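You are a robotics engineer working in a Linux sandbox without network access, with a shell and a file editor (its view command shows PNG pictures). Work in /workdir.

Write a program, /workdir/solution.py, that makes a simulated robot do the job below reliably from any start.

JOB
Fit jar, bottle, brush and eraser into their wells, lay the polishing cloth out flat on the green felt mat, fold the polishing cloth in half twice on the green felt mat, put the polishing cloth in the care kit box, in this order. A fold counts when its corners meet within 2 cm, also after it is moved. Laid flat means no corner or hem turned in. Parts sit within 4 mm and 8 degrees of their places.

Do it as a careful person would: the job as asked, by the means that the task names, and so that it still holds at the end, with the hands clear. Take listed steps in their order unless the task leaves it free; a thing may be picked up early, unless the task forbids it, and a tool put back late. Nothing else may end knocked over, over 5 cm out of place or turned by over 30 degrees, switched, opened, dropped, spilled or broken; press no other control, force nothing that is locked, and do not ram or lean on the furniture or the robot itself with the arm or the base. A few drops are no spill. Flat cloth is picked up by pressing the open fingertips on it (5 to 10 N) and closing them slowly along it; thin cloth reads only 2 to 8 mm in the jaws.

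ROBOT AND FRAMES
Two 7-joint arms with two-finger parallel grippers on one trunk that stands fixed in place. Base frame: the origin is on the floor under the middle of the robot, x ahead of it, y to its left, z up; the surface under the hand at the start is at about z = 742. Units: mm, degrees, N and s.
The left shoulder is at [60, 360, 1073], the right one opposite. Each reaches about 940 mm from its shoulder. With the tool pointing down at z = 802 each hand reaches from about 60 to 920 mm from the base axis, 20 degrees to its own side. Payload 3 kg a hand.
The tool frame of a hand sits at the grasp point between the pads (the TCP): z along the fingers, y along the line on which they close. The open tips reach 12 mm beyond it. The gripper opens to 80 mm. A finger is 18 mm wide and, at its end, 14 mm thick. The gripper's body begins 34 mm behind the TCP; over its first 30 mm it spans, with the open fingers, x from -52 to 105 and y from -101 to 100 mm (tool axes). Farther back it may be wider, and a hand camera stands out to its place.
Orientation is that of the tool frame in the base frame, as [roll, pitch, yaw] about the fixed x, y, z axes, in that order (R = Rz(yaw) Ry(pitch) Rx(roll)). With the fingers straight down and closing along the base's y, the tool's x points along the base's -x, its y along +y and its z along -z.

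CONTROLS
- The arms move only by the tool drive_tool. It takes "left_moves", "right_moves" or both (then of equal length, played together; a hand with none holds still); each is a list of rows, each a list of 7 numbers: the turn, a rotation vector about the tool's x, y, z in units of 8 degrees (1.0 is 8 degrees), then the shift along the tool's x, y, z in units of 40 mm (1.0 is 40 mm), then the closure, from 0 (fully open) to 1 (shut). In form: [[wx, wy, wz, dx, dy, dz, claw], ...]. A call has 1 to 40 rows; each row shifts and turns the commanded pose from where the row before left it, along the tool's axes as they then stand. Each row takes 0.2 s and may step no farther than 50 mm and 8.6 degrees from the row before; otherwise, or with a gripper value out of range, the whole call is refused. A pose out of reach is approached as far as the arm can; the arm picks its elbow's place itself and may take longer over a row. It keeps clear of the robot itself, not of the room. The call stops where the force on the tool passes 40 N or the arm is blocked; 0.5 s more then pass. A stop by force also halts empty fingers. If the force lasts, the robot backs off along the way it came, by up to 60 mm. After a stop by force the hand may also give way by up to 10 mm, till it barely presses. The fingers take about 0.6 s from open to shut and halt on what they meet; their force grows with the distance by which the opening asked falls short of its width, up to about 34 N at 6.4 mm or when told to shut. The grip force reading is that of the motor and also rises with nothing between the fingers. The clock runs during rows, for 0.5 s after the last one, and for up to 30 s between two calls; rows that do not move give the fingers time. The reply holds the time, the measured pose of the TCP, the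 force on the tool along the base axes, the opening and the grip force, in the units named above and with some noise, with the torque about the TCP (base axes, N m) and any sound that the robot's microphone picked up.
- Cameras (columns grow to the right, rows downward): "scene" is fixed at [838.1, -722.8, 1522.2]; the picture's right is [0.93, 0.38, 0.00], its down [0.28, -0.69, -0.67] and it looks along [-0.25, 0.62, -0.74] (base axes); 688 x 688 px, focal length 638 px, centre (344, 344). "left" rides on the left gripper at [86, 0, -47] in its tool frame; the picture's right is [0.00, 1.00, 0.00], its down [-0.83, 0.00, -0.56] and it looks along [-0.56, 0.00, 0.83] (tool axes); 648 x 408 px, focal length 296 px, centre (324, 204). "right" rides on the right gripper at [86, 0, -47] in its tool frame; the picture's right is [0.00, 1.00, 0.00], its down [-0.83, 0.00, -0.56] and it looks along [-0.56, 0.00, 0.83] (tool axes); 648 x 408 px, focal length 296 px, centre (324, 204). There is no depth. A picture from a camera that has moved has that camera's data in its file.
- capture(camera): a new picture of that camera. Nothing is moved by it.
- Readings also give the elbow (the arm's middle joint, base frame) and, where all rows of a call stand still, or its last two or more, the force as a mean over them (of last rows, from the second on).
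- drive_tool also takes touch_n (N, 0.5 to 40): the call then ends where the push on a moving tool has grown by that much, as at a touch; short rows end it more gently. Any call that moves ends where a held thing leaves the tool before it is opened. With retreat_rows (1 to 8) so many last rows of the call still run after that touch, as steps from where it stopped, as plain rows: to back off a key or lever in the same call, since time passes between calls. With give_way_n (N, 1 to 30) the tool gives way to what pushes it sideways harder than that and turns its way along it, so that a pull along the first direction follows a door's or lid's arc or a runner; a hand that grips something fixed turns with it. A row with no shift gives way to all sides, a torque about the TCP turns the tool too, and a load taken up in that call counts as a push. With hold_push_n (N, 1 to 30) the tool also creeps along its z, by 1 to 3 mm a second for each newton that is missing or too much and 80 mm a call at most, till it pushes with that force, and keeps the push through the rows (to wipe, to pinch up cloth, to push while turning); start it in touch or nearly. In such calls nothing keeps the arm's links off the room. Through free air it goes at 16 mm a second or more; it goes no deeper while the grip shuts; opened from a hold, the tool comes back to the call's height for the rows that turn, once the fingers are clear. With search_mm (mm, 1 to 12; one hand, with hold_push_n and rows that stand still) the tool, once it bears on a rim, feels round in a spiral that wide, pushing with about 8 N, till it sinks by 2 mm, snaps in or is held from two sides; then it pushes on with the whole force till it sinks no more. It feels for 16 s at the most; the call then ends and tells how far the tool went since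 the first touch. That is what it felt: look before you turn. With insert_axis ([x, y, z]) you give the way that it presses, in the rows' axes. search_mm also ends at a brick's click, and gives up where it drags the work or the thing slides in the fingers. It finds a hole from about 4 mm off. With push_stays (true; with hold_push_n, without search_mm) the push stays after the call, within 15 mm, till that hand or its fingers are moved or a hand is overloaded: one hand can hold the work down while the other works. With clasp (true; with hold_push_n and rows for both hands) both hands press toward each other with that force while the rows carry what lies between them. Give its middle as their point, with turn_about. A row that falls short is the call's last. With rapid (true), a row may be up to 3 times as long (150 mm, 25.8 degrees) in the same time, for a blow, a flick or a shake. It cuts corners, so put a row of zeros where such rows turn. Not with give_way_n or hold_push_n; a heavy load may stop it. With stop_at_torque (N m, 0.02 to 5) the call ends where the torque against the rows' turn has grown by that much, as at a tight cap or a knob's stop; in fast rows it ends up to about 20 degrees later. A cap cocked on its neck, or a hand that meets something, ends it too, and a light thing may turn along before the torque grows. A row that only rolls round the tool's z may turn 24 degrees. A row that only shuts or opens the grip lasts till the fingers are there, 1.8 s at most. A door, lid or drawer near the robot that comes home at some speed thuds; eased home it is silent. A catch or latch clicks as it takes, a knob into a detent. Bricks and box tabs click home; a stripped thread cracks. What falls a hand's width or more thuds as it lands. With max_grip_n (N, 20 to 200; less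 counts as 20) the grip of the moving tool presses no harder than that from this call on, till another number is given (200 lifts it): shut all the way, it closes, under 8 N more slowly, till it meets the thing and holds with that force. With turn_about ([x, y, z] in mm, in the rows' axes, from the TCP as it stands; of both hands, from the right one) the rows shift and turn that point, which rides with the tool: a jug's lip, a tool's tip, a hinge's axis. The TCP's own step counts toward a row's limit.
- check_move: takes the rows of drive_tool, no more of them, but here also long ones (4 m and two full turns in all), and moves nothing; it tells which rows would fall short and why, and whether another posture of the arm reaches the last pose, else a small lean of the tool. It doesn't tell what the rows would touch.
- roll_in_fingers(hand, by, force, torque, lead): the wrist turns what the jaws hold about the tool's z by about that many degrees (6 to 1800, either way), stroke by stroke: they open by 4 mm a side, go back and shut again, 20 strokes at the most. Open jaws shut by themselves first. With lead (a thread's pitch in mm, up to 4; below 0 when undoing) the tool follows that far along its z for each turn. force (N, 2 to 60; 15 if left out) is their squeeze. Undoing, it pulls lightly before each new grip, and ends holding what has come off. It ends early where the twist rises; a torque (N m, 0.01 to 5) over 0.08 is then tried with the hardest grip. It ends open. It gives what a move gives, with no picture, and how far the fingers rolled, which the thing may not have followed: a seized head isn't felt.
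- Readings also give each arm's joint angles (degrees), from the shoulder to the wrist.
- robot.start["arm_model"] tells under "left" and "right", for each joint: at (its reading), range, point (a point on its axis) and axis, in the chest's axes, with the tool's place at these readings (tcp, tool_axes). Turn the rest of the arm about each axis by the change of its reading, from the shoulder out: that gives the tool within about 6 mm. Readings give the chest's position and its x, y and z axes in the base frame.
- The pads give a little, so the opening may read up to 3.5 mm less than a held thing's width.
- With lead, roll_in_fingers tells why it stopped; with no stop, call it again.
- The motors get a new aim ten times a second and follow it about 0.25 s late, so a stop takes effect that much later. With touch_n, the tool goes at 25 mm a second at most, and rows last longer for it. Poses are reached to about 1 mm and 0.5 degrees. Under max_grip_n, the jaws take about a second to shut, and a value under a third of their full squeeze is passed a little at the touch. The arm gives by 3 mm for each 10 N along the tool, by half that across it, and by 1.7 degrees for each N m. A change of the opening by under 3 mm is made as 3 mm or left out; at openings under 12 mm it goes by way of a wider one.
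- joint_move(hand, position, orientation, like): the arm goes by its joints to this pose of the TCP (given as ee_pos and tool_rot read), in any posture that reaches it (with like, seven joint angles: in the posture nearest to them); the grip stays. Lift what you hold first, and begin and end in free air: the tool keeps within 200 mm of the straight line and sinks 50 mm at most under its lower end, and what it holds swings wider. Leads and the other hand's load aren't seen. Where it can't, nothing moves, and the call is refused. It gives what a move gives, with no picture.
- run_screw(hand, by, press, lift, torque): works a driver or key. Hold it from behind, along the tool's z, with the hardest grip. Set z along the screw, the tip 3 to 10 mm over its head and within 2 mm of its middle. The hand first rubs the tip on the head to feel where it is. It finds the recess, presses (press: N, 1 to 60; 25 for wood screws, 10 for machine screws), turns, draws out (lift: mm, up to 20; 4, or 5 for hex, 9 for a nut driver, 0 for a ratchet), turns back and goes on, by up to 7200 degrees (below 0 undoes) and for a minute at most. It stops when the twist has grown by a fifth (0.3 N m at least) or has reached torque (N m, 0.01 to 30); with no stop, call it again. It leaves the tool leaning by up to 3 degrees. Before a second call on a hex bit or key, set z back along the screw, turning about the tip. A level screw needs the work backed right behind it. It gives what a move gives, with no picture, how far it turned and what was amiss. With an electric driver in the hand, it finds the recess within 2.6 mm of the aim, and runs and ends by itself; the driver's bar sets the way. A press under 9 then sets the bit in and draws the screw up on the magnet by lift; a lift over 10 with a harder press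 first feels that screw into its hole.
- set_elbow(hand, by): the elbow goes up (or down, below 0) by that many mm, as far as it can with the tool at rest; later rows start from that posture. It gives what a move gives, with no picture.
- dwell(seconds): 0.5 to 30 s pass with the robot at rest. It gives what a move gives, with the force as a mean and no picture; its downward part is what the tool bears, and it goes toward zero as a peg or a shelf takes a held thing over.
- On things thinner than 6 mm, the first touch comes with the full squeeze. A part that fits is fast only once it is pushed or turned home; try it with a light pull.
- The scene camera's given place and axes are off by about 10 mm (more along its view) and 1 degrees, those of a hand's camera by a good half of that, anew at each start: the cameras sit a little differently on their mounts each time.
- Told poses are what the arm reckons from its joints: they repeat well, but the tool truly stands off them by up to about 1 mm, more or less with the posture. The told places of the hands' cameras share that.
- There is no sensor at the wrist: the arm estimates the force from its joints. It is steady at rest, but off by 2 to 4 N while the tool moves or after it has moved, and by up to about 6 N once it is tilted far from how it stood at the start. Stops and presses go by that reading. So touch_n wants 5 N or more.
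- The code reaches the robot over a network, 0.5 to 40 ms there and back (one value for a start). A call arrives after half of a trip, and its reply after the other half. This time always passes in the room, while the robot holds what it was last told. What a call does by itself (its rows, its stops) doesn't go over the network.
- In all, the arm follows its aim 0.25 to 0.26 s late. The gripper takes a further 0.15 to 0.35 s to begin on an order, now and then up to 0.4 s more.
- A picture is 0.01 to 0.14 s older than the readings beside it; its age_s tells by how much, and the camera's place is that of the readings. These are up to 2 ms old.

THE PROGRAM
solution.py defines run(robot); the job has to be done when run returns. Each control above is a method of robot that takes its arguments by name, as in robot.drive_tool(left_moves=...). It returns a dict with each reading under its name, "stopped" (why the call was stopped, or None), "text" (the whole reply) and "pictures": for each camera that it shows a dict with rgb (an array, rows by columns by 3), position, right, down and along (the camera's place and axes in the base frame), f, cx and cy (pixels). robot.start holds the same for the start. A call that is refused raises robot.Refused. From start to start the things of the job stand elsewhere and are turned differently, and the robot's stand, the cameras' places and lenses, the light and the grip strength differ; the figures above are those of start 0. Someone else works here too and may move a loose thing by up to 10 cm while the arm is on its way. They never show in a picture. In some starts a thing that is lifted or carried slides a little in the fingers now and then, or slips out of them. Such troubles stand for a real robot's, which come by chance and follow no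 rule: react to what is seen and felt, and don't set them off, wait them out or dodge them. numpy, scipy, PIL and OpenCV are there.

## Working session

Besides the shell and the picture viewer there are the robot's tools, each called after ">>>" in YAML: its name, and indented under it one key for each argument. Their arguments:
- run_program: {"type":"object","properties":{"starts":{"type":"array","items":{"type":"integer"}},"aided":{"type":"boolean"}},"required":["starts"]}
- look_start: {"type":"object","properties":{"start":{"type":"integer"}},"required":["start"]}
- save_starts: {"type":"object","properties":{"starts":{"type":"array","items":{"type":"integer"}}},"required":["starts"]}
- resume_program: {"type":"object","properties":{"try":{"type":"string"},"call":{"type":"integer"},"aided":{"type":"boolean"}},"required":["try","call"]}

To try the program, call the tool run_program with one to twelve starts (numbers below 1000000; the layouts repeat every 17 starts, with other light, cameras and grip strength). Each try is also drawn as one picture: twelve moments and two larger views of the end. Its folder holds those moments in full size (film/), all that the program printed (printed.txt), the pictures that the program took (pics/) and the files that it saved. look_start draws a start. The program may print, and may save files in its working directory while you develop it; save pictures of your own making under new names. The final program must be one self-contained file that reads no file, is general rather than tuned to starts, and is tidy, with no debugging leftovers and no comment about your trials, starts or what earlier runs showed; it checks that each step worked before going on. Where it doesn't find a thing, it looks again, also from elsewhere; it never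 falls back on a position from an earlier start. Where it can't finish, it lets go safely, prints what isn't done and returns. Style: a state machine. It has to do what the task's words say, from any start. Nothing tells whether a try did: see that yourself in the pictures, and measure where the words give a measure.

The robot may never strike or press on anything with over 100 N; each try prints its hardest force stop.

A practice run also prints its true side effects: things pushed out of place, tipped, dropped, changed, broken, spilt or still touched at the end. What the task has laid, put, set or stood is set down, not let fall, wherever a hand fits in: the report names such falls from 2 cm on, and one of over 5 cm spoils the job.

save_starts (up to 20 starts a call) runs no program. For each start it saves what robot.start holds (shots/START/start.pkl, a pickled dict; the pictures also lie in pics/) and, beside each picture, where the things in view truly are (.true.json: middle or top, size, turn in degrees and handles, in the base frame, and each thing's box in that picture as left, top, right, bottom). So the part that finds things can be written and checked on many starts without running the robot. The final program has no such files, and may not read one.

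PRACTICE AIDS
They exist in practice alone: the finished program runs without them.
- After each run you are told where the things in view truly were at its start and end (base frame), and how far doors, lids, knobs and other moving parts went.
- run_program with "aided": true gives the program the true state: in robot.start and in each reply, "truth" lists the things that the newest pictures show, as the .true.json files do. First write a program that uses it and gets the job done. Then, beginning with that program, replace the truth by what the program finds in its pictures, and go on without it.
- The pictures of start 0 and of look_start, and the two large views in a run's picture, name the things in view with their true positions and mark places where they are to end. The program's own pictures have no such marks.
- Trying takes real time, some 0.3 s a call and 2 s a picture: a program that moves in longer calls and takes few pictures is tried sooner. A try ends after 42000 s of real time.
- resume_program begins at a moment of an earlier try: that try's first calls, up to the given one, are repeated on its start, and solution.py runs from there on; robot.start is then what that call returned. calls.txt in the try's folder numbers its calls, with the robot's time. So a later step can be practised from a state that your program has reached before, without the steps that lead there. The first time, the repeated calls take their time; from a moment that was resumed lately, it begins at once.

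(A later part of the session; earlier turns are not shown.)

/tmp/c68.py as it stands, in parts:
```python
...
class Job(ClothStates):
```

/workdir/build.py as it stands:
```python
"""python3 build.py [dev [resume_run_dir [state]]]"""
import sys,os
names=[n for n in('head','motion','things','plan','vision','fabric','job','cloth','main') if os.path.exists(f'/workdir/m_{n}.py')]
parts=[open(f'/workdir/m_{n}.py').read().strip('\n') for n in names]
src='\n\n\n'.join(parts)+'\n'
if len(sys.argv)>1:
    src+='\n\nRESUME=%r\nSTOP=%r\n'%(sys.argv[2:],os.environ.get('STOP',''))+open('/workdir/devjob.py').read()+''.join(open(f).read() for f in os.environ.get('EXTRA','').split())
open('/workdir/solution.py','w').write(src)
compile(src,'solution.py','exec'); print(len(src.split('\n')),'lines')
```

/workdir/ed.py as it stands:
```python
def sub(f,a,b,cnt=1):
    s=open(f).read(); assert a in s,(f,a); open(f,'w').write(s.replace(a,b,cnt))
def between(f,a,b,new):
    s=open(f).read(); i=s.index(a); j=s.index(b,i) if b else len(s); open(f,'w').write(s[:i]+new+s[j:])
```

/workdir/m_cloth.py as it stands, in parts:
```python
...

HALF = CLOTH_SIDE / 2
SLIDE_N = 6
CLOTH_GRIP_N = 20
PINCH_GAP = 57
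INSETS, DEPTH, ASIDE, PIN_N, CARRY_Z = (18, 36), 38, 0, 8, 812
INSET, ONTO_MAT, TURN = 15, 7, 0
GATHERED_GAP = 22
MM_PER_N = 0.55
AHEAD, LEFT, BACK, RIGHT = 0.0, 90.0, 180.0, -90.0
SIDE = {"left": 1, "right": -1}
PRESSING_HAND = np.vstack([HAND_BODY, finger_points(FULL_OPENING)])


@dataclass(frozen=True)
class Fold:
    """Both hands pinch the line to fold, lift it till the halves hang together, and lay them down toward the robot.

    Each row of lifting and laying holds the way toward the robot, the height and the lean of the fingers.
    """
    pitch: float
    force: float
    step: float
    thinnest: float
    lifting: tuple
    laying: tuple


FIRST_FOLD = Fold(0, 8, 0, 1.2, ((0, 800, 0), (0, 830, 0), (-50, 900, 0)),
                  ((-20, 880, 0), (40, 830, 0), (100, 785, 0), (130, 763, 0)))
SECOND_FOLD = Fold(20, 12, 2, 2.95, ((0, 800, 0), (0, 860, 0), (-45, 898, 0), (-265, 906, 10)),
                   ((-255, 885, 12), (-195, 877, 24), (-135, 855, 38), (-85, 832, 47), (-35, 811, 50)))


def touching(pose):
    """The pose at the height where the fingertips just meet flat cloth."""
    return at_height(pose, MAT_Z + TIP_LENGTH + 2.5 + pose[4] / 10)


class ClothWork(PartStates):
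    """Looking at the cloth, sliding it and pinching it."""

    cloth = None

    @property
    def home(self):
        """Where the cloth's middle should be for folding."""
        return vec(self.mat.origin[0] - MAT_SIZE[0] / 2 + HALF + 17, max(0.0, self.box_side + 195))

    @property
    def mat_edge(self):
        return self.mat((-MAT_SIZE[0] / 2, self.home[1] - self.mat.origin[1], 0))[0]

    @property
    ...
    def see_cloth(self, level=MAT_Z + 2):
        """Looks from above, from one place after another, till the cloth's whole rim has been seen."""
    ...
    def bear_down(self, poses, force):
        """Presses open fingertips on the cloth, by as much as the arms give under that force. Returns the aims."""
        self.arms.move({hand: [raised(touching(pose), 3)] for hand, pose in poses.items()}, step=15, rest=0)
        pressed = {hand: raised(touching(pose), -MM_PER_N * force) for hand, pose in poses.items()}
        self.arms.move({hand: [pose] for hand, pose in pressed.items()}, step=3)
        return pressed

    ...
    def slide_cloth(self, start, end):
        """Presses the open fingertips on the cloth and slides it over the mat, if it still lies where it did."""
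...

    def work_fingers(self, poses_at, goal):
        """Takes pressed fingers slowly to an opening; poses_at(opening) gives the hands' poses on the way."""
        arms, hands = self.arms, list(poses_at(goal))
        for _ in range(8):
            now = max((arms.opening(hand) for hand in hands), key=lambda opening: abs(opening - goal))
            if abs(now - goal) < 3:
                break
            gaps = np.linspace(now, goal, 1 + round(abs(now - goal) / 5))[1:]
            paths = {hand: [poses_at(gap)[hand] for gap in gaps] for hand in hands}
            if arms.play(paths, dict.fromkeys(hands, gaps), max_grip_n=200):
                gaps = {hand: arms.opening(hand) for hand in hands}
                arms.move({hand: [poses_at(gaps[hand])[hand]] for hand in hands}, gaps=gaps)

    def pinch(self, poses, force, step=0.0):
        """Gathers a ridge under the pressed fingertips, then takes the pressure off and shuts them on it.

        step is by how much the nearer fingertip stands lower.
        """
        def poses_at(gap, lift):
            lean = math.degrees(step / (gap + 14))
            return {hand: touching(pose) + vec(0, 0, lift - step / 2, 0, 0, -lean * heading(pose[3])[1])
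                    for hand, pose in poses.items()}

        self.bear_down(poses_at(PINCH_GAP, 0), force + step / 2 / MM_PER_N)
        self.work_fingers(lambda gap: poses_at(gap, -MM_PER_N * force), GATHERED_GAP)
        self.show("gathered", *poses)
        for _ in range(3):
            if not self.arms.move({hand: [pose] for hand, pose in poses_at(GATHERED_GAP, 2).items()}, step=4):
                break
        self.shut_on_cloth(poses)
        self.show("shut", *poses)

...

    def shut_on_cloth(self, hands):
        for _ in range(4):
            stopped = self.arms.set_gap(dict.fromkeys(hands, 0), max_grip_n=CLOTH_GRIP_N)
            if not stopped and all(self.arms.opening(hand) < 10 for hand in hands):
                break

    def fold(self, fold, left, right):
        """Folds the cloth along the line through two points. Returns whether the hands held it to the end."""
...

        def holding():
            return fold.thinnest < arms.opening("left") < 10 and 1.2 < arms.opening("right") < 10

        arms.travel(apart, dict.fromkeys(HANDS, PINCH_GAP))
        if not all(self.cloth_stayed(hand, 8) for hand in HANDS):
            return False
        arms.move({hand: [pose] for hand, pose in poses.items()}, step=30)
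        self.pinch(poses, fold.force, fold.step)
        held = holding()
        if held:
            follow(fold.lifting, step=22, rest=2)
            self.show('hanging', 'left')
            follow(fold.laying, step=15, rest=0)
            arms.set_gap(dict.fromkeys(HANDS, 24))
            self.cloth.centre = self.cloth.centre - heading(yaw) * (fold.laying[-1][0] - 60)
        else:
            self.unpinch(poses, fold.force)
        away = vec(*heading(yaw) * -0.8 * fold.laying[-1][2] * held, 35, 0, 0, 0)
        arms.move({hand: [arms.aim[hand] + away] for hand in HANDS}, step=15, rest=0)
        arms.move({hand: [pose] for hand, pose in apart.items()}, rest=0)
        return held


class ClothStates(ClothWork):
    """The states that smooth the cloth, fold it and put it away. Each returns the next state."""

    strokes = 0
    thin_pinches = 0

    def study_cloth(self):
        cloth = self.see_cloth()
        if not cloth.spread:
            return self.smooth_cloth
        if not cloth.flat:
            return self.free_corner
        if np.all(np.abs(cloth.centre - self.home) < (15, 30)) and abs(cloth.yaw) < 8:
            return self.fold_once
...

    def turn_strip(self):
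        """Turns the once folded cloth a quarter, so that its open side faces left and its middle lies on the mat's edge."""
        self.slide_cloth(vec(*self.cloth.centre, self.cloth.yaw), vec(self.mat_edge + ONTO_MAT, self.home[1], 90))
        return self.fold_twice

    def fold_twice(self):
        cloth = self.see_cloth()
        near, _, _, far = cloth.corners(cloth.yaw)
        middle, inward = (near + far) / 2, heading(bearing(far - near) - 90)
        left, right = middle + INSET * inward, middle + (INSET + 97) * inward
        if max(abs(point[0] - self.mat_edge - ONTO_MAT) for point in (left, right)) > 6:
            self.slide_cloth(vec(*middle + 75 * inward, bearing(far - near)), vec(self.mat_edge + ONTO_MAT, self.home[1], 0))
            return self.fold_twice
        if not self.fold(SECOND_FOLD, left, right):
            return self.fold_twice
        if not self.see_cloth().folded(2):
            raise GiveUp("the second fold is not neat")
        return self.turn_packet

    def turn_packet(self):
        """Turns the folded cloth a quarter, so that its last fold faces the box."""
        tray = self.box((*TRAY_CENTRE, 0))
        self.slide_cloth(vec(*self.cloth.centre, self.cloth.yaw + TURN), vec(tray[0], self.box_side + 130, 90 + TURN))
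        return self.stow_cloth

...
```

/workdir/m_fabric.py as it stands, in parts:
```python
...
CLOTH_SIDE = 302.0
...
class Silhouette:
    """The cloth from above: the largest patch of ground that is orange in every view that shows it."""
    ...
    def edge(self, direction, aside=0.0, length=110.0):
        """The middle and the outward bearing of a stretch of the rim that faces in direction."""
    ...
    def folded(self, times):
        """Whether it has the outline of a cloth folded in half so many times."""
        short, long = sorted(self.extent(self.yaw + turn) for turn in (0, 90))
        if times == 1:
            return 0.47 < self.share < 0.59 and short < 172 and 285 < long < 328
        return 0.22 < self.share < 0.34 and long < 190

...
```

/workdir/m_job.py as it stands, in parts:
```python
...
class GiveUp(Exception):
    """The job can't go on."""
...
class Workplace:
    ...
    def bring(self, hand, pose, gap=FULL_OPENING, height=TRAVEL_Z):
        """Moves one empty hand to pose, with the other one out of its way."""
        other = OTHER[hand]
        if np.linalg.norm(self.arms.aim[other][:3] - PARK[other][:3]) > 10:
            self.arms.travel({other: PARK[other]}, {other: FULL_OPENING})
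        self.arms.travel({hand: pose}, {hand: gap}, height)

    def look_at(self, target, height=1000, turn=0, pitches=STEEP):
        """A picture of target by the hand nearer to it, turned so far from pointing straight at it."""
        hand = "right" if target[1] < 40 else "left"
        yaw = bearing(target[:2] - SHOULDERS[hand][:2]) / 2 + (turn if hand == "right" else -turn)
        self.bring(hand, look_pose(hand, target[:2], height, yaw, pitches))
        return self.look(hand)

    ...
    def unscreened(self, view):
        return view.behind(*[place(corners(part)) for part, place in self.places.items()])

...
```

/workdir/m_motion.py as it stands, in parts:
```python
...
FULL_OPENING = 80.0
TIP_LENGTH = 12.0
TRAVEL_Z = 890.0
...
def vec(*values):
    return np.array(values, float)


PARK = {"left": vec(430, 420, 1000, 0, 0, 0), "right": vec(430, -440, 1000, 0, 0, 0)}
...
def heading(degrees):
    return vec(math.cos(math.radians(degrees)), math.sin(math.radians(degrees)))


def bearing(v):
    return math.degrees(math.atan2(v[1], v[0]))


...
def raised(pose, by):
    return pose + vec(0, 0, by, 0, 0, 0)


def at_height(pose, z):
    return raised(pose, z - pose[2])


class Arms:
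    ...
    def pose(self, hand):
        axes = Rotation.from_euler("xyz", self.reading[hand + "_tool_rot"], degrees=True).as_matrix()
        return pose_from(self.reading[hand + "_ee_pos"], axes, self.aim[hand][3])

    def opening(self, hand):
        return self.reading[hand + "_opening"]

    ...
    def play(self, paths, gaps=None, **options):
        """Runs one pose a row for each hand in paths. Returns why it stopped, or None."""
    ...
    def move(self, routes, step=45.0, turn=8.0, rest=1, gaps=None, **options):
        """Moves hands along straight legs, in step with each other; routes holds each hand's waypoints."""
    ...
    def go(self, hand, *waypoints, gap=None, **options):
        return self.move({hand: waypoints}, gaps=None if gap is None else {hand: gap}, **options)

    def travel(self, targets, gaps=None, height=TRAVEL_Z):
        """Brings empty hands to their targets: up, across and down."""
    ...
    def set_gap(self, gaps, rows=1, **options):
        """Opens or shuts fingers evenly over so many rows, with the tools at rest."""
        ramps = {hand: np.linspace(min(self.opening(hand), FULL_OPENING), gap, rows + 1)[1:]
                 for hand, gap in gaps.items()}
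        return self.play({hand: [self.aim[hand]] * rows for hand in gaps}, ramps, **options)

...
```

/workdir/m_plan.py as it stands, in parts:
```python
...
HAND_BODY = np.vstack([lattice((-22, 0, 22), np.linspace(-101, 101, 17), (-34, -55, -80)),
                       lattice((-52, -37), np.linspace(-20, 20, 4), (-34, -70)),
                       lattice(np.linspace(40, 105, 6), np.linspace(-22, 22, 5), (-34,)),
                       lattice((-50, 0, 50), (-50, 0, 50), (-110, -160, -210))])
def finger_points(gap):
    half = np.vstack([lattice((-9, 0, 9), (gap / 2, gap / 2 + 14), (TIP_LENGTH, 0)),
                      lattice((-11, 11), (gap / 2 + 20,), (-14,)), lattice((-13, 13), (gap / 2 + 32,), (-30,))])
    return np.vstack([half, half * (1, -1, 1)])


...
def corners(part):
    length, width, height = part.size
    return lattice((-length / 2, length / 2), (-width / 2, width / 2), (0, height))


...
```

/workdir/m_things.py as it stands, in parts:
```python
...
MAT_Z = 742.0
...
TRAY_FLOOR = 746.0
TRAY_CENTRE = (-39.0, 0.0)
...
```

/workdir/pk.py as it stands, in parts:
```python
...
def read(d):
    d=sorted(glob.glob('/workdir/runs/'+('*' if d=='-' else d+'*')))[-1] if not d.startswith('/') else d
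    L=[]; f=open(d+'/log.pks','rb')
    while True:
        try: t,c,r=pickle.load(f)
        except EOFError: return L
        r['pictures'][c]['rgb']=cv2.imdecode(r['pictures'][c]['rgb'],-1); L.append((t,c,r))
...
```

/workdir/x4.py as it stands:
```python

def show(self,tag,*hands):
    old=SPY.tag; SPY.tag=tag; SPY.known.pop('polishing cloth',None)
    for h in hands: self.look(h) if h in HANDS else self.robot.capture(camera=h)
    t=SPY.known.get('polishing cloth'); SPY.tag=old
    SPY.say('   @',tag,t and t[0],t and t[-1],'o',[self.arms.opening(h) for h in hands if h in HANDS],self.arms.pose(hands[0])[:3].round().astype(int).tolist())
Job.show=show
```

```bash
cd /workdir && cp m_cloth.py old_cloth4.txt && python3 - <<'E'
from ed import sub, between
s=open('m_cloth.py').read()
a=s.index("HALF = CLOTH_SIDE / 2"); b=s.index("class ClothWork")
s=s[:a]+'''HALF = CLOTH_SIDE / 2
SLIDE_N = 6
CLOTH_GRIP_N = 20
PINCH_GAP = 57
GATHERED_GAP = 22
MM_PER_N = 0.55
AHEAD, LEFT, BACK, RIGHT = 0.0, 90.0, 180.0, -90.0
SIDE = {"left": 1, "right": -1}
PRESSING_HAND = np.vstack([HAND_BODY, finger_points(FULL_OPENING)])
INSET = 12


@dataclass(frozen=True)
class Fold:
    """Both hands pinch the line to fold, lift it till the halves hang together, and lay them down toward the robot.

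    Each row of lifting and laying holds the way toward the robot, the height and the lean of the fingers.
    """
    pitch: float
    force: float
    thinnest: float
    lifting: tuple
    laying: tuple


FIRST_FOLD = Fold(0, 8, 1.2, ((0, 800, 0), (0, 830, 0), (-50, 900, 0)),
                  ((-20, 880, 0), (40, 830, 0), (100, 785, 0), (130, 763, 0)))
SECOND_FOLD = Fold(20, 25, 2.95, ((0, 800, 0), (0, 860, 0), (-45, 898, 4), (-95, 906, 10)),
                   ((-85, 885, 12), (-25, 877, 24), (35, 855, 38), (85, 832, 47), (135, 811, 50)))


def touching(pose):
    """The pose at the height where the fingertips just meet flat cloth."""
    return at_height(pose, MAT_Z + TIP_LENGTH + 2.5 + pose[4] / 10)


'''+s[b:]
a=s.index("    @property\n    def mat_edge"); b=s.index("    @property\n    def box_side")
s=s[:a]+s[b:]
a=s.index("    def work_fingers"); b=s.index("    def shut_on_cloth")
s=s[:a]+'''    def work_fingers(self, poses, goal):
        """Takes the fingers of hands that are pressed to these poses slowly to an opening."""
        arms = self.arms
        for _ in range(8):
            now = max((arms.opening(hand) for hand in poses), key=lambda opening: abs(opening - goal))
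            if abs(now - goal) < 3:
                break
            gaps = np.linspace(now, goal, 1 + round(abs(now - goal) / 5))[1:]
            paths = {hand: [pose] * len(gaps) for hand, pose in poses.items()}
            if arms.play(paths, dict.fromkeys(poses, gaps), max_grip_n=200):
                arms.move({hand: [pose] for hand, pose in poses.items()}, gaps={hand: arms.opening(hand) for hand in poses})

    def pinch(self, poses, force):
        """Gathers a ridge under the pressed fingertips, then takes the pressure off and shuts them on it."""
        self.work_fingers(self.bear_down(poses, force), GATHERED_GAP)
        for _ in range(3):
            if not self.arms.move({hand: [raised(touching(pose), 2)] for hand, pose in poses.items()}, step=4):
                break
        self.shut_on_cloth(poses)
        self.show("shut", *poses)

    def unpinch(self, poses, force):
        """Lets a pinched ridge go and spreads it flat again."""
        self.arms.set_gap(dict.fromkeys(poses, GATHERED_GAP))
        self.work_fingers(self.bear_down(poses, force), PINCH_GAP)

'''+s[b:]
s=s.replace("self.pinch(poses, fold.force, fold.step)","self.pinch(poses, fold.force)")
s=s.replace("self.cloth.centre - heading(yaw) * (fold.laying[-1][0] - 60)","self.cloth.centre - heading(yaw) * 70")
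s=s.replace("    thin_pinches = 0\n","")
a=s.index("    def turn_strip")
s=s[:a]+'''    def turn_strip(self):
        """Turns the once folded cloth a quarter, so that its open side faces left."""
        self.slide_cloth(vec(*self.cloth.centre, self.cloth.yaw), vec(*self.home, 90))
        return self.fold_twice

    def fold_twice(self):
        cloth = self.see_cloth()
        near, _, _, far = cloth.corners(cloth.yaw)
        middle, inward = (near + far) / 2, heading(bearing(far - near) - 90)
        if not self.fold(SECOND_FOLD, middle + INSET * inward, middle + (INSET + 97) * inward):
            return self.fold_twice
        if not self.see_cloth().folded(2):
            raise GiveUp("the second fold is not neat")
        return self.turn_packet

    def turn_packet(self):
        return self.stow_cloth

    def stow_cloth(self):
        return self.check_all

    def check_all(self):
        return None
'''
open('m_cloth.py','w').write(s)
E
cat > x3.py <<'E'
N=int(os.getcwd().split('start')[-1])%12
DEPTH=(17,25,33)[N%3]; PIN=N//3%2; HANG=(0,-30)[N//6]
print('VARIANT depth',DEPTH,'pin',PIN,'hang',HANG)
def tap(self,point,facing,floor,depth,yaw,pitch=0):
    arms=self.arms; out=heading(facing)
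    def at(way,z): return vec(*point+out*way,z,yaw,pitch,0)
    z=floor+TIP_LENGTH+pitch/10
    arms.travel({'right':at(20,z+25)},{'right':0},810)
    arms.go('right',at(20,z+4),step=10,rest=0)
    arms.go('right',at(20,z-1.5),step=3)
    arms.go('right',at(9-depth,z-1.5),step=5)
    arms.go('right',at(16-depth,z+3),at(16-depth,z+45),step=20,rest=0)
def turn_packet(self):
    c=self.cloth; arms=self.arms
    self.slide_cloth(vec(*c.centre,c.yaw),vec(self.home[0]-55,c.centre[1],0))
    c=self.see_cloth(); tip=c.corners(c.yaw)[3]
    p,f=c.edge(LEFT+c.yaw,-50,40); tap(self,p,f,MAT_Z,13,f); self.show('tapy','right')
    p,f=c.edge(AHEAD+c.yaw,40,40); tap(self,p,f,MAT_Z,13,f); self.show('tapx','right')
    return self.stow_cloth
def stow_cloth(self):
    c,arms=self.see_cloth(MAT_Z+6),self.arms; centre=self.box((*TRAY_CENTRE,0))[:2]
    _,tip,_,far=c.corners(c.yaw); yaw=bearing(far-tip); d=heading(yaw)
    first=vec(*tip+d*DEPTH,790,yaw,0,0)
    self.bring('right',at_height(first,TRAVEL_Z)); self.show('above','right')
    if PIN:
        pin=vec(*far-d*45,790,yaw-180+0,0,0)
        arms.travel({'left':pin},{'left':30}); self.bear_down({'left':pin},4)
    arms.go('right',first,step=25,rest=0)
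    low=raised(touching(first),-2)
    arms.go('right',raised(low,5),step=10,rest=0); arms.go('right',raised(low,-2),step=3)
    self.show('down','right')
    self.work_fingers({'right':raised(low,-2)},24)
    self.show('gathered','right')
    arms.go('right',raised(low,1.5),step=4)
    for _ in range(4):
        if not arms.set_gap({'right':0},max_grip_n=200): break
    self.show('shut','right')
    if PIN: arms.travel({'left':PARK['left']},{'left':FULL_OPENING})
    def on(s,z,p): return vec(*first[:2]+d*s,z,yaw,p,0)
    arms.go('right',on(0,790,0),on(25,860,HANG/2),on(85,935,HANG),on(110,985,HANG),step=18,rest=2); self.show('hanging','right','scene')
    def at(u,z,p=0): return vec(*centre-heading(self.box.yaw+135)*u,z,self.box.yaw+135,p,0)
    arms.go('right',at(-90,985,HANG),step=20,rest=4); self.show('over','right','scene')
    arms.go('right',at(-90,950,HANG),at(-35,920,HANG),at(25,870,HANG*.7),step=12); self.show('landing','right','scene')
    end=112-DEPTH
    arms.go('right',at(end-22,815,HANG*.3),at(end-4,775),at(end,763),step=10); self.show('laid','right','scene')
    arms.set_gap({'right':48},rows=3); self.show('loosed','right')
    arms.go('right',at(end,860),step=20)
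    self.cloth.centre=centre
    return self.check_all
def check_all(self):
    arms=self.arms; centre=self.box((*TRAY_CENTRE,0))[:2]
    def see():
        v=self.unscreened(self.look_at(centre-(40,0),1030,0)); self.show('rest','right'); return Silhouette([v],self.mat.origin,TRAY_FLOOR+3)
    c=see(); print('tray',(c.corners(c.yaw)-centre).round().tolist())
    if c.share<.2: return None
    p,f=c.edge(LEFT+c.yaw,-40,40); room=(centre[1]+99)-p[1]; print('room',round(room))
    if room>24: tap(self,p-heading(f)*max(0,31-room),f,TRAY_FLOOR,13-max(0,31-room),f); see()
Job.turn_packet=turn_packet; Job.stow_cloth=stow_cloth; Job.check_all=check_all
E
EXTRA="x4.py x3.py" python3 build.py dev && cat dry.py | head -70; grep -n "yaw" m_things.py | head; grep -n "def unscreened" -A14 m_job.py
```

```text
1752 lines
"""python3 dry.py RUN state [state...]: runs states of solution.py on a kinematic stand-in, with the cloth as the snapshot had it"""
import sys,glob,os,numpy as np,types
from scipy.spatial.transform import Rotation as R
os.makedirs('/tmp/dry_start4',exist_ok=True); os.chdir('/tmp/dry_start4')
G={'__name__':'solution'}; m=types.ModuleType('solution'); sys.modules['solution']=m; G=m.__dict__
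exec(compile(open('/workdir/solution.py').read(),'solution.py','exec'),G)
class Fake:
    class Refused(Exception): pass
    def __init__(s): s.n=0
    def drive_tool(s,**k):
        r=dict(s.start); s.n+=1; out=[]
        for h in('left','right'):
            rows=k.get(h+'_moves')
            if not rows: continue
            p=np.array(r[h+'_ee_pos']); A=R.from_euler('xyz',r[h+'_tool_rot'],degrees=True).as_matrix(); worst=999; low=999
            for row in rows:
                assert np.linalg.norm(row[:3])*8<=8.6 and np.linalg.norm(row[3:6])*40<=50,row
                p=p+A@row[3:6]*40; A=A@R.from_rotvec(np.array(row[:3])*8,degrees=True).as_matrix()
                pose=G['pose_from'](p,A,s.job.arms.aim[h][3]); worst=min(worst,G['reach_margin'](h,pose))
                low=min(low,G['clearance'](G['Frame'].of_tool(pose)(G['HAND_BODY']),s.job.obstacles()),G['Frame'].of_tool(pose)(G['HAND_BODY'])[:,2].min()-742)
            r[h+'_ee_pos']=p.tolist(); r[h+'_tool_rot']=R.from_matrix(A).as_euler('xyz',degrees=True).tolist(); r[h+'_opening']=max(4.4,80*(1-rows[-1][6]))
            out.append('%s %s o%.0f reach %.0f body %.0f'%(h[0],pose.round().astype(int).tolist(),r[h+'_opening'],worst,low))
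        r['stopped']=None; r['text']=''; s.start=r; print(s.n,len(rows or k['left_moves']),*out); return r
f=Fake()
def snap(name): return G['unpick'](open(sorted(glob.glob('/workdir/runs/%s*/snap_*_%s.pkl'%(sys.argv[1],name)))[-1],'rb'),f)[1]
for a in sys.argv[2:]:
    state,src,mv=(a+'::').split(':')[:3]; d=snap(src or state); f.start=d['arms'].reading
    if mv:
        t,x,y=map(float,mv.split(',')); c=d['cloth']; M=G['turned'](t)[:2,:2]
        c.rim=(c.rim-c.centre)@M.T+(x,y); c.points=(c.points-c.centre)@M.T+(x,y); c.centre=np.array([x,y])
    job=G['Job'].__new__(G['Job']); job.__dict__.update(d); f.job=job
    job.see_cloth=lambda *a: job.cloth; job.cloth_stayed=lambda *a: True; job.show=lambda *a: print('   ',a); job.look=lambda h: None
    print('==',state,job.cloth.centre,job.cloth.yaw)
    try: print('->',getattr(job,state)())
    except G['GiveUp'] as e: print('GiveUp',e)
26:    def upright(x, y, z, yaw):
27:        return Frame((x, y, z), turned(yaw))
46:    def as_pose(self, near_yaw):
47:        return pose_from(self.origin, self.axes, near_yaw)
50:    def yaw(self):
93:    def unscreened(self, view):
94-        return view.behind(*[place(corners(part)) for part, place in self.places.items()])
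95-
96-    def check_box(self, view):
97-        """Fits the box anew, after a search if it is not where it was."""
98-        view = self.unscreened(view)
99-        for start in (lambda: self.box, lambda: find_box([view], self.mat)[1]):
100-            model = Model(start() or self.box, box_outline(self.seated), (5, 5, 0, 0, 0, 1), darker_inside=True)
101-            fit([model], [view], (5, 2, 1))
102-            if model.support > 0.8:
103-                self.box = model.place
104-                self.places.update({part: part.seat(self.box) for part in self.seated})
105-                return
106-
107-    def check_seat(self, part, views):
```

```bash
cd /workdir && sed -i 's/heading(self.box.yaw+135)\*u,z,self.box.yaw+135/heading(self.box.yaw+45)*u,z,self.box.yaw+45/; s/c.edge(LEFT+c.yaw,-40,40); room/c.edge(LEFT+c.yaw,0,40); room/' x3.py && EXTRA="x4.py x3.py" python3 build.py dev && ls runs/074_start90/snap* | tail -6 && sed -i 's/dry_start4/dry_start9/g' dry.py && python3 dry.py 074_start90 turn_packet stow_cloth:turn_packet:0,615,20 2>&1 | tail -70; python3 dry.py 074_start93 stow_cloth:turn_packet:0,665,0 2>&1 | tail -32
```

```text
1752 lines
runs/074_start90/snap_86.3_013_choose_part.pkl
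runs/074_start90/snap_86.3_014_take_part.pkl
runs/074_start90/snap_95.2_015_carry_part.pkl
runs/074_start90/snap_96.8_016_let_go.pkl
runs/074_start90/snap_98.1_017_choose_part.pkl
runs/074_start90/snap_98.1_018_inspect_part.pkl
VARIANT depth 17 pin 1 hang -30
== turn_packet [576.7  19.2] -3.012786865234375
1 1 r [583, 37, 1030, 19, -20, 0] o80 reach 40 body 224
2 13 r [430, -440, 1000, 0, 0, 0] o80 reach 79 body 197
3 1 l [429, 420, 1000, 0, 0, 0] o80 reach 228 body 292
4 11 l [577, 19, 890, -3, 0, 0] o80 reach 149 body 156
5 2 l [577, 19, 802, -3, 0, 0] o80 reach 149 body 82
6 3 l [577, 19, 760, -3, 0, 0] o80 reach 149 body 52
7 4 l [577, 19, 753, -3, 0, 0] o80 reach 149 body 45
8 2 l [613, 19, 753, 0, 0, 0] o80 reach 133 body 45
9 2 l [613, 19, 803, 0, 0, 0] o80 reach 138 body 70
10 1 r [430, -440, 1000, 0, 0, 0] o80 reach 234 body 253
11 14 r [676, 37, 810, 9, 0, 0] o4 reach 58 body 84
12 2 r [676, 37, 779, 9, 0, 0] o4 reach 55 body 71
13 3 r [676, 37, 758, 9, 0, 0] o4 reach 52 body 50
14 3 r [676, 37, 752, 9, 0, 0] o4 reach 51 body 44
15 6 r [653, 33, 752, 9, 0, 0] o4 reach 55 body 44
16 4 r [660, 34, 799, 9, 0, 0] o4 reach 67 body 49
    ('tapy', 'right')
17 2 r [660, 34, 810, 9, 0, 0] o4 reach 74 body 95
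18 3 r [677, 56, 810, -2, 0, 0] o4 reach 48 body 102
19 2 r [677, 56, 779, -2, 0, 0] o4 reach 45 body 71
20 3 r [677, 56, 758, -2, 0, 0] o4 reach 41 body 50
21 3 r [677, 56, 752, -2, 0, 0] o4 reach 41 body 44
22 6 r [653, 57, 752, -2, 0, 0] o4 reach 44 body 44
23 4 r [660, 57, 799, -2, 0, 0] o4 reach 55 body 49
    ('tapx', 'right')
-> <bound method stow_cloth of <solution.Job object at 0x7f4bc21ab8c0>>
== stow_cloth [615.  20.] -3.012786865234375
24 1 r [583, 37, 1030, 19, -20, 0] o80 reach 40 body 224
25 5 r [545, -36, 890, 41, 0, 0] o80 reach 83 body 142
    ('above', 'right')
26 1 l [429, 420, 1000, 0, 0, 0] o80 reach 228 body 292
27 19 l [659, 64, 890, -139, 0, 0] o30 reach 125 body 156
28 4 l [659, 64, 790, -139, 0, 0] o30 reach 121 body 82
29 3 l [659, 64, 760, -139, 0, 0] o30 reach 116 body 52
30 3 l [659, 64, 754, -139, 0, 0] o30 reach 115 body 46
31 4 r [545, -36, 790, 41, 0, 0] o80 reach 205 body 56
32 4 r [545, -36, 760, 41, 0, 0] o80 reach 199 body 38
33 4 r [545, -36, 752, 41, 0, 0] o80 reach 198 body 38
    ('down', 'right')
34 11 r [545, -36, 752, 41, 0, 0] o24 reach 198 body 38
    ('gathered', 'right')
35 2 r [545, -36, 756, 41, 0, 0] o24 reach 199 body 38
36 1 r [545, -36, 756, 41, 0, 0] o4 reach 199 body 38
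    ('shut', 'right')
37 5 l [659, 64, 890, -139, 0, 0] o30 reach 120 body 80
38 19 l [430, 420, 1000, 0, 0, 0] o80 reach 145 body 165
39 19 r [628, 36, 985, 41, -30, 0] o4 reach -26 body 39
    ('hanging', 'right', 'scene')
40 17 r [680, -207, 985, 45, -30, 0] o4 reach -18 body 146
    ('over', 'right', 'scene')
41 17 r [599, -288, 870, 45, -21, 0] o4 reach 45 body 65
    ('landing', 'right', 'scene')
42 16 r [549, -338, 763, 45, 0, 0] o4 reach 196 body 29
    ('laid', 'right', 'scene')
43 3 r [549, -338, 763, 45, 0, 0] o48 reach 291 body 29
    ('loosed', 'right')
44 6 r [549, -338, 860, 45, 0, 0] o48 reach 295 body 48
-> <bound method check_all of <solution.Job object at 0x7f4bb6f58550>>
== stow_cloth [665.   0.] -5.042449951171875
1 1 r [584, 10, 1031, 17, -10, 0] o80 reach 91 body 230
2 5 r [601, -58, 890, 39, 0, 0] o80 reach 115 body 131
    ('above', 'right')
3 1 l [431, 421, 1000, 0, 0, 0] o80 reach 229 body 291
4 19 l [721, 39, 890, -141, 0, 0] o30 reach 59 body 131
5 4 l [721, 39, 790, -141, 0, 0] o30 reach 55 body 82
6 3 l [721, 39, 760, -141, 0, 0] o30 reach 51 body 52
7 3 l [721, 39, 754, -141, 0, 0] o30 reach 50 body 46
8 4 r [601, -58, 790, 39, 0, 0] o80 reach 169 body 56
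9 4 r [601, -58, 760, 39, 0, 0] o80 reach 164 body 26
10 4 r [601, -58, 752, 39, 0, 0] o80 reach 162 body 18
    ('down', 'right')
11 11 r [601, -58, 752, 39, 0, 0] o24 reach 162 body 18
    ('gathered', 'right')
12 2 r [601, -58, 756, 39, 0, 0] o24 reach 163 body 22
13 1 r [601, -58, 756, 39, 0, 0] o4 reach 163 body 22
    ('shut', 'right')
14 5 l [721, 39, 890, -141, 0, 0] o30 reach 55 body 80
15 19 l [430, 420, 1000, 0, 0, 0] o80 reach 83 body 160
16 19 r [686, 12, 985, 39, -30, 0] o4 reach -60 body 39
    ('hanging', 'right', 'scene')
17 16 r [728, -207, 985, 45, -30, 0] o4 reach -54 body 146
    ('over', 'right', 'scene')
18 17 r [647, -288, 870, 45, -21, 0] o4 reach -0 body 65
    ('landing', 'right', 'scene')
19 16 r [597, -337, 763, 45, 0, 0] o4 reach 148 body 29
    ('laid', 'right', 'scene')
20 3 r [597, -337, 763, 45, 0, 0] o48 reach 244 body 29
    ('loosed', 'right')
21 6 r [597, -337, 860, 45, 0, 0] o48 reach 248 body 48
-> <bound method check_all of <solution.Job object at 0x7f83b59a38c0>>
```

```bash
cd /workdir && python3 - <<'E'
from ed import sub
sub('x3.py',"HANG=(0,-30)[N//6]","HANG=(0,-15)[N//6]")
sub('x3.py',"p,f=c.edge(LEFT+c.yaw,-50,40); tap(self,p,f,MAT_Z,13,f)","f=LEFT+c.yaw; p=c.edge(f,-35,30)[0]; tap(self,p,f,MAT_Z,13,f)")
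sub('x3.py',"p,f=c.edge(AHEAD+c.yaw,40,40); tap(self,p,f,MAT_Z,13,f)","f=AHEAD+c.yaw; p=c.edge(f,35,30)[0]; tap(self,p,f,MAT_Z,13,f)")
sub('x3.py',"p,f=c.edge(LEFT+c.yaw,0,40); room","f=LEFT+c.yaw; p=c.edge(f,0,30)[0]; room")
sub('x3.py',"on(25,860,HANG/2),on(85,935,HANG),on(110,985,HANG)","on(20,860,HANG/2),on(55,935,HANG),on(60,985,HANG)")
E
EXTRA="x4.py x3.py" python3 build.py dev && python3 dry.py 074_start93 turn_packet:turn_packet stow_cloth:turn_packet:0,665,0 2>&1 | awk '/reach -|==|\(/ || NR<24' | head -60
```

```text
1752 lines
VARIANT depth 17 pin 1 hang -15
== turn_packet [632.4   1.3] -5.042449951171875
1 1 r [584, 10, 1031, 17, -10, 0] o80 reach 91 body 230
2 12 r [430, -440, 1000, 0, 0, 0] o80 reach 128 body 211
3 1 l [431, 421, 1000, 0, 0, 0] o80 reach 229 body 291
4 12 l [632, 1, 890, -5, 0, 0] o80 reach 118 body 156
5 2 l [632, 1, 802, -5, 0, 0] o80 reach 115 body 68
6 3 l [632, 1, 760, -5, 0, 0] o80 reach 109 body 52
7 4 l [632, 1, 753, -5, 0, 0] o80 reach 108 body 45
8 2 l [662, 1, 753, 0, 0, 0] o80 reach 83 body 45
9 2 l [662, 1, 803, 0, 0, 0] o80 reach 87 body 65
10 1 r [430, -440, 1000, 0, 0, 0] o80 reach 234 body 266
11 15 r [699, 94, 810, 85, 0, 0] o4 reach 8 body 102
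12 2 r [699, 94, 779, 85, 0, 0] o4 reach 5 body 71
13 3 r [699, 94, 758, 85, 0, 0] o4 reach 2 body 50
14 3 r [699, 94, 752, 85, 0, 0] o4 reach 1 body 44
15 6 r [697, 70, 752, 85, 0, 0] o4 reach 4 body 44
16 4 r [698, 77, 799, 85, 0, 0] o4 reach 12 body 49
    ('tapy', 'right')
17 2 r [698, 77, 810, 85, 0, 0] o4 reach 19 body 102
18 13 r [738, 29, 810, -5, 0, 0] o4 reach 10 body 91
19 2 r [738, 29, 779, -5, 0, 0] o4 reach 7 body 71
20 3 r [738, 29, 758, -5, 0, 0] o4 reach 4 body 50
    ('tapx', 'right')
== stow_cloth [665.   0.] -5.042449951171875
    ('above', 'right')
    ('down', 'right')
    ('gathered', 'right')
    ('shut', 'right')
    ('hanging', 'right', 'scene')
    ('over', 'right', 'scene')
    ('landing', 'right', 'scene')
    ('laid', 'right', 'scene')
    ('loosed', 'right')
```

```bash
cd /workdir && sed -i 's/MAT_Z,13,f)/MAT_Z,13,f,12)/; s/self.home\[0\]-55/self.home[0]-65/; s/def at(way,z): return vec(\*point+out\*way,z,yaw,pitch,0)/def at(way,z): return vec(*point+out*(way-pitch\/5),z,yaw,pitch,0)/' x3.py && EXTRA="x4.py x3.py" python3 build.py dev && python3 dry.py 074_start93 turn_packet:turn_packet:0,652,0 2>&1 | tail -18
```

```text
1752 lines
9 2 l [652, 0, 803, 0, 0, 0] o80 reach 95 body 63
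10 1 r [430, -440, 1000, 0, 0, 0] o80 reach 234 body 266
11 15 r [695, 91, 810, 85, 12, 0] o4 reach 38 body 79
12 2 r [695, 91, 780, 85, 12, 0] o4 reach 34 body 50
13 3 r [695, 91, 759, 85, 12, 0] o4 reach 31 body 29
14 3 r [695, 91, 754, 85, 12, 0] o4 reach 30 body 23
15 6 r [693, 67, 754, 85, 12, 0] o4 reach 32 body 23
16 4 r [694, 74, 800, 85, 12, 0] o4 reach 41 body 28
    ('tapy', 'right')
17 2 r [694, 74, 810, 85, 12, 0] o4 reach 48 body 79
18 13 r [754, 26, 810, -5, 12, 0] o4 reach 29 body 79
19 2 r [754, 26, 780, -5, 12, 0] o4 reach 25 body 50
20 3 r [754, 26, 759, -5, 12, 0] o4 reach 22 body 29
21 3 r [754, 26, 754, -5, 12, 0] o4 reach 21 body 23
22 6 r [731, 28, 754, -5, 12, 0] o4 reach 24 body 23
23 4 r [738, 28, 800, -5, 12, 0] o4 reach 35 body 28
    ('tapx', 'right')
-> <bound method stow_cloth of <solution.Job object at 0x7f10bf7ab8c0>>
```

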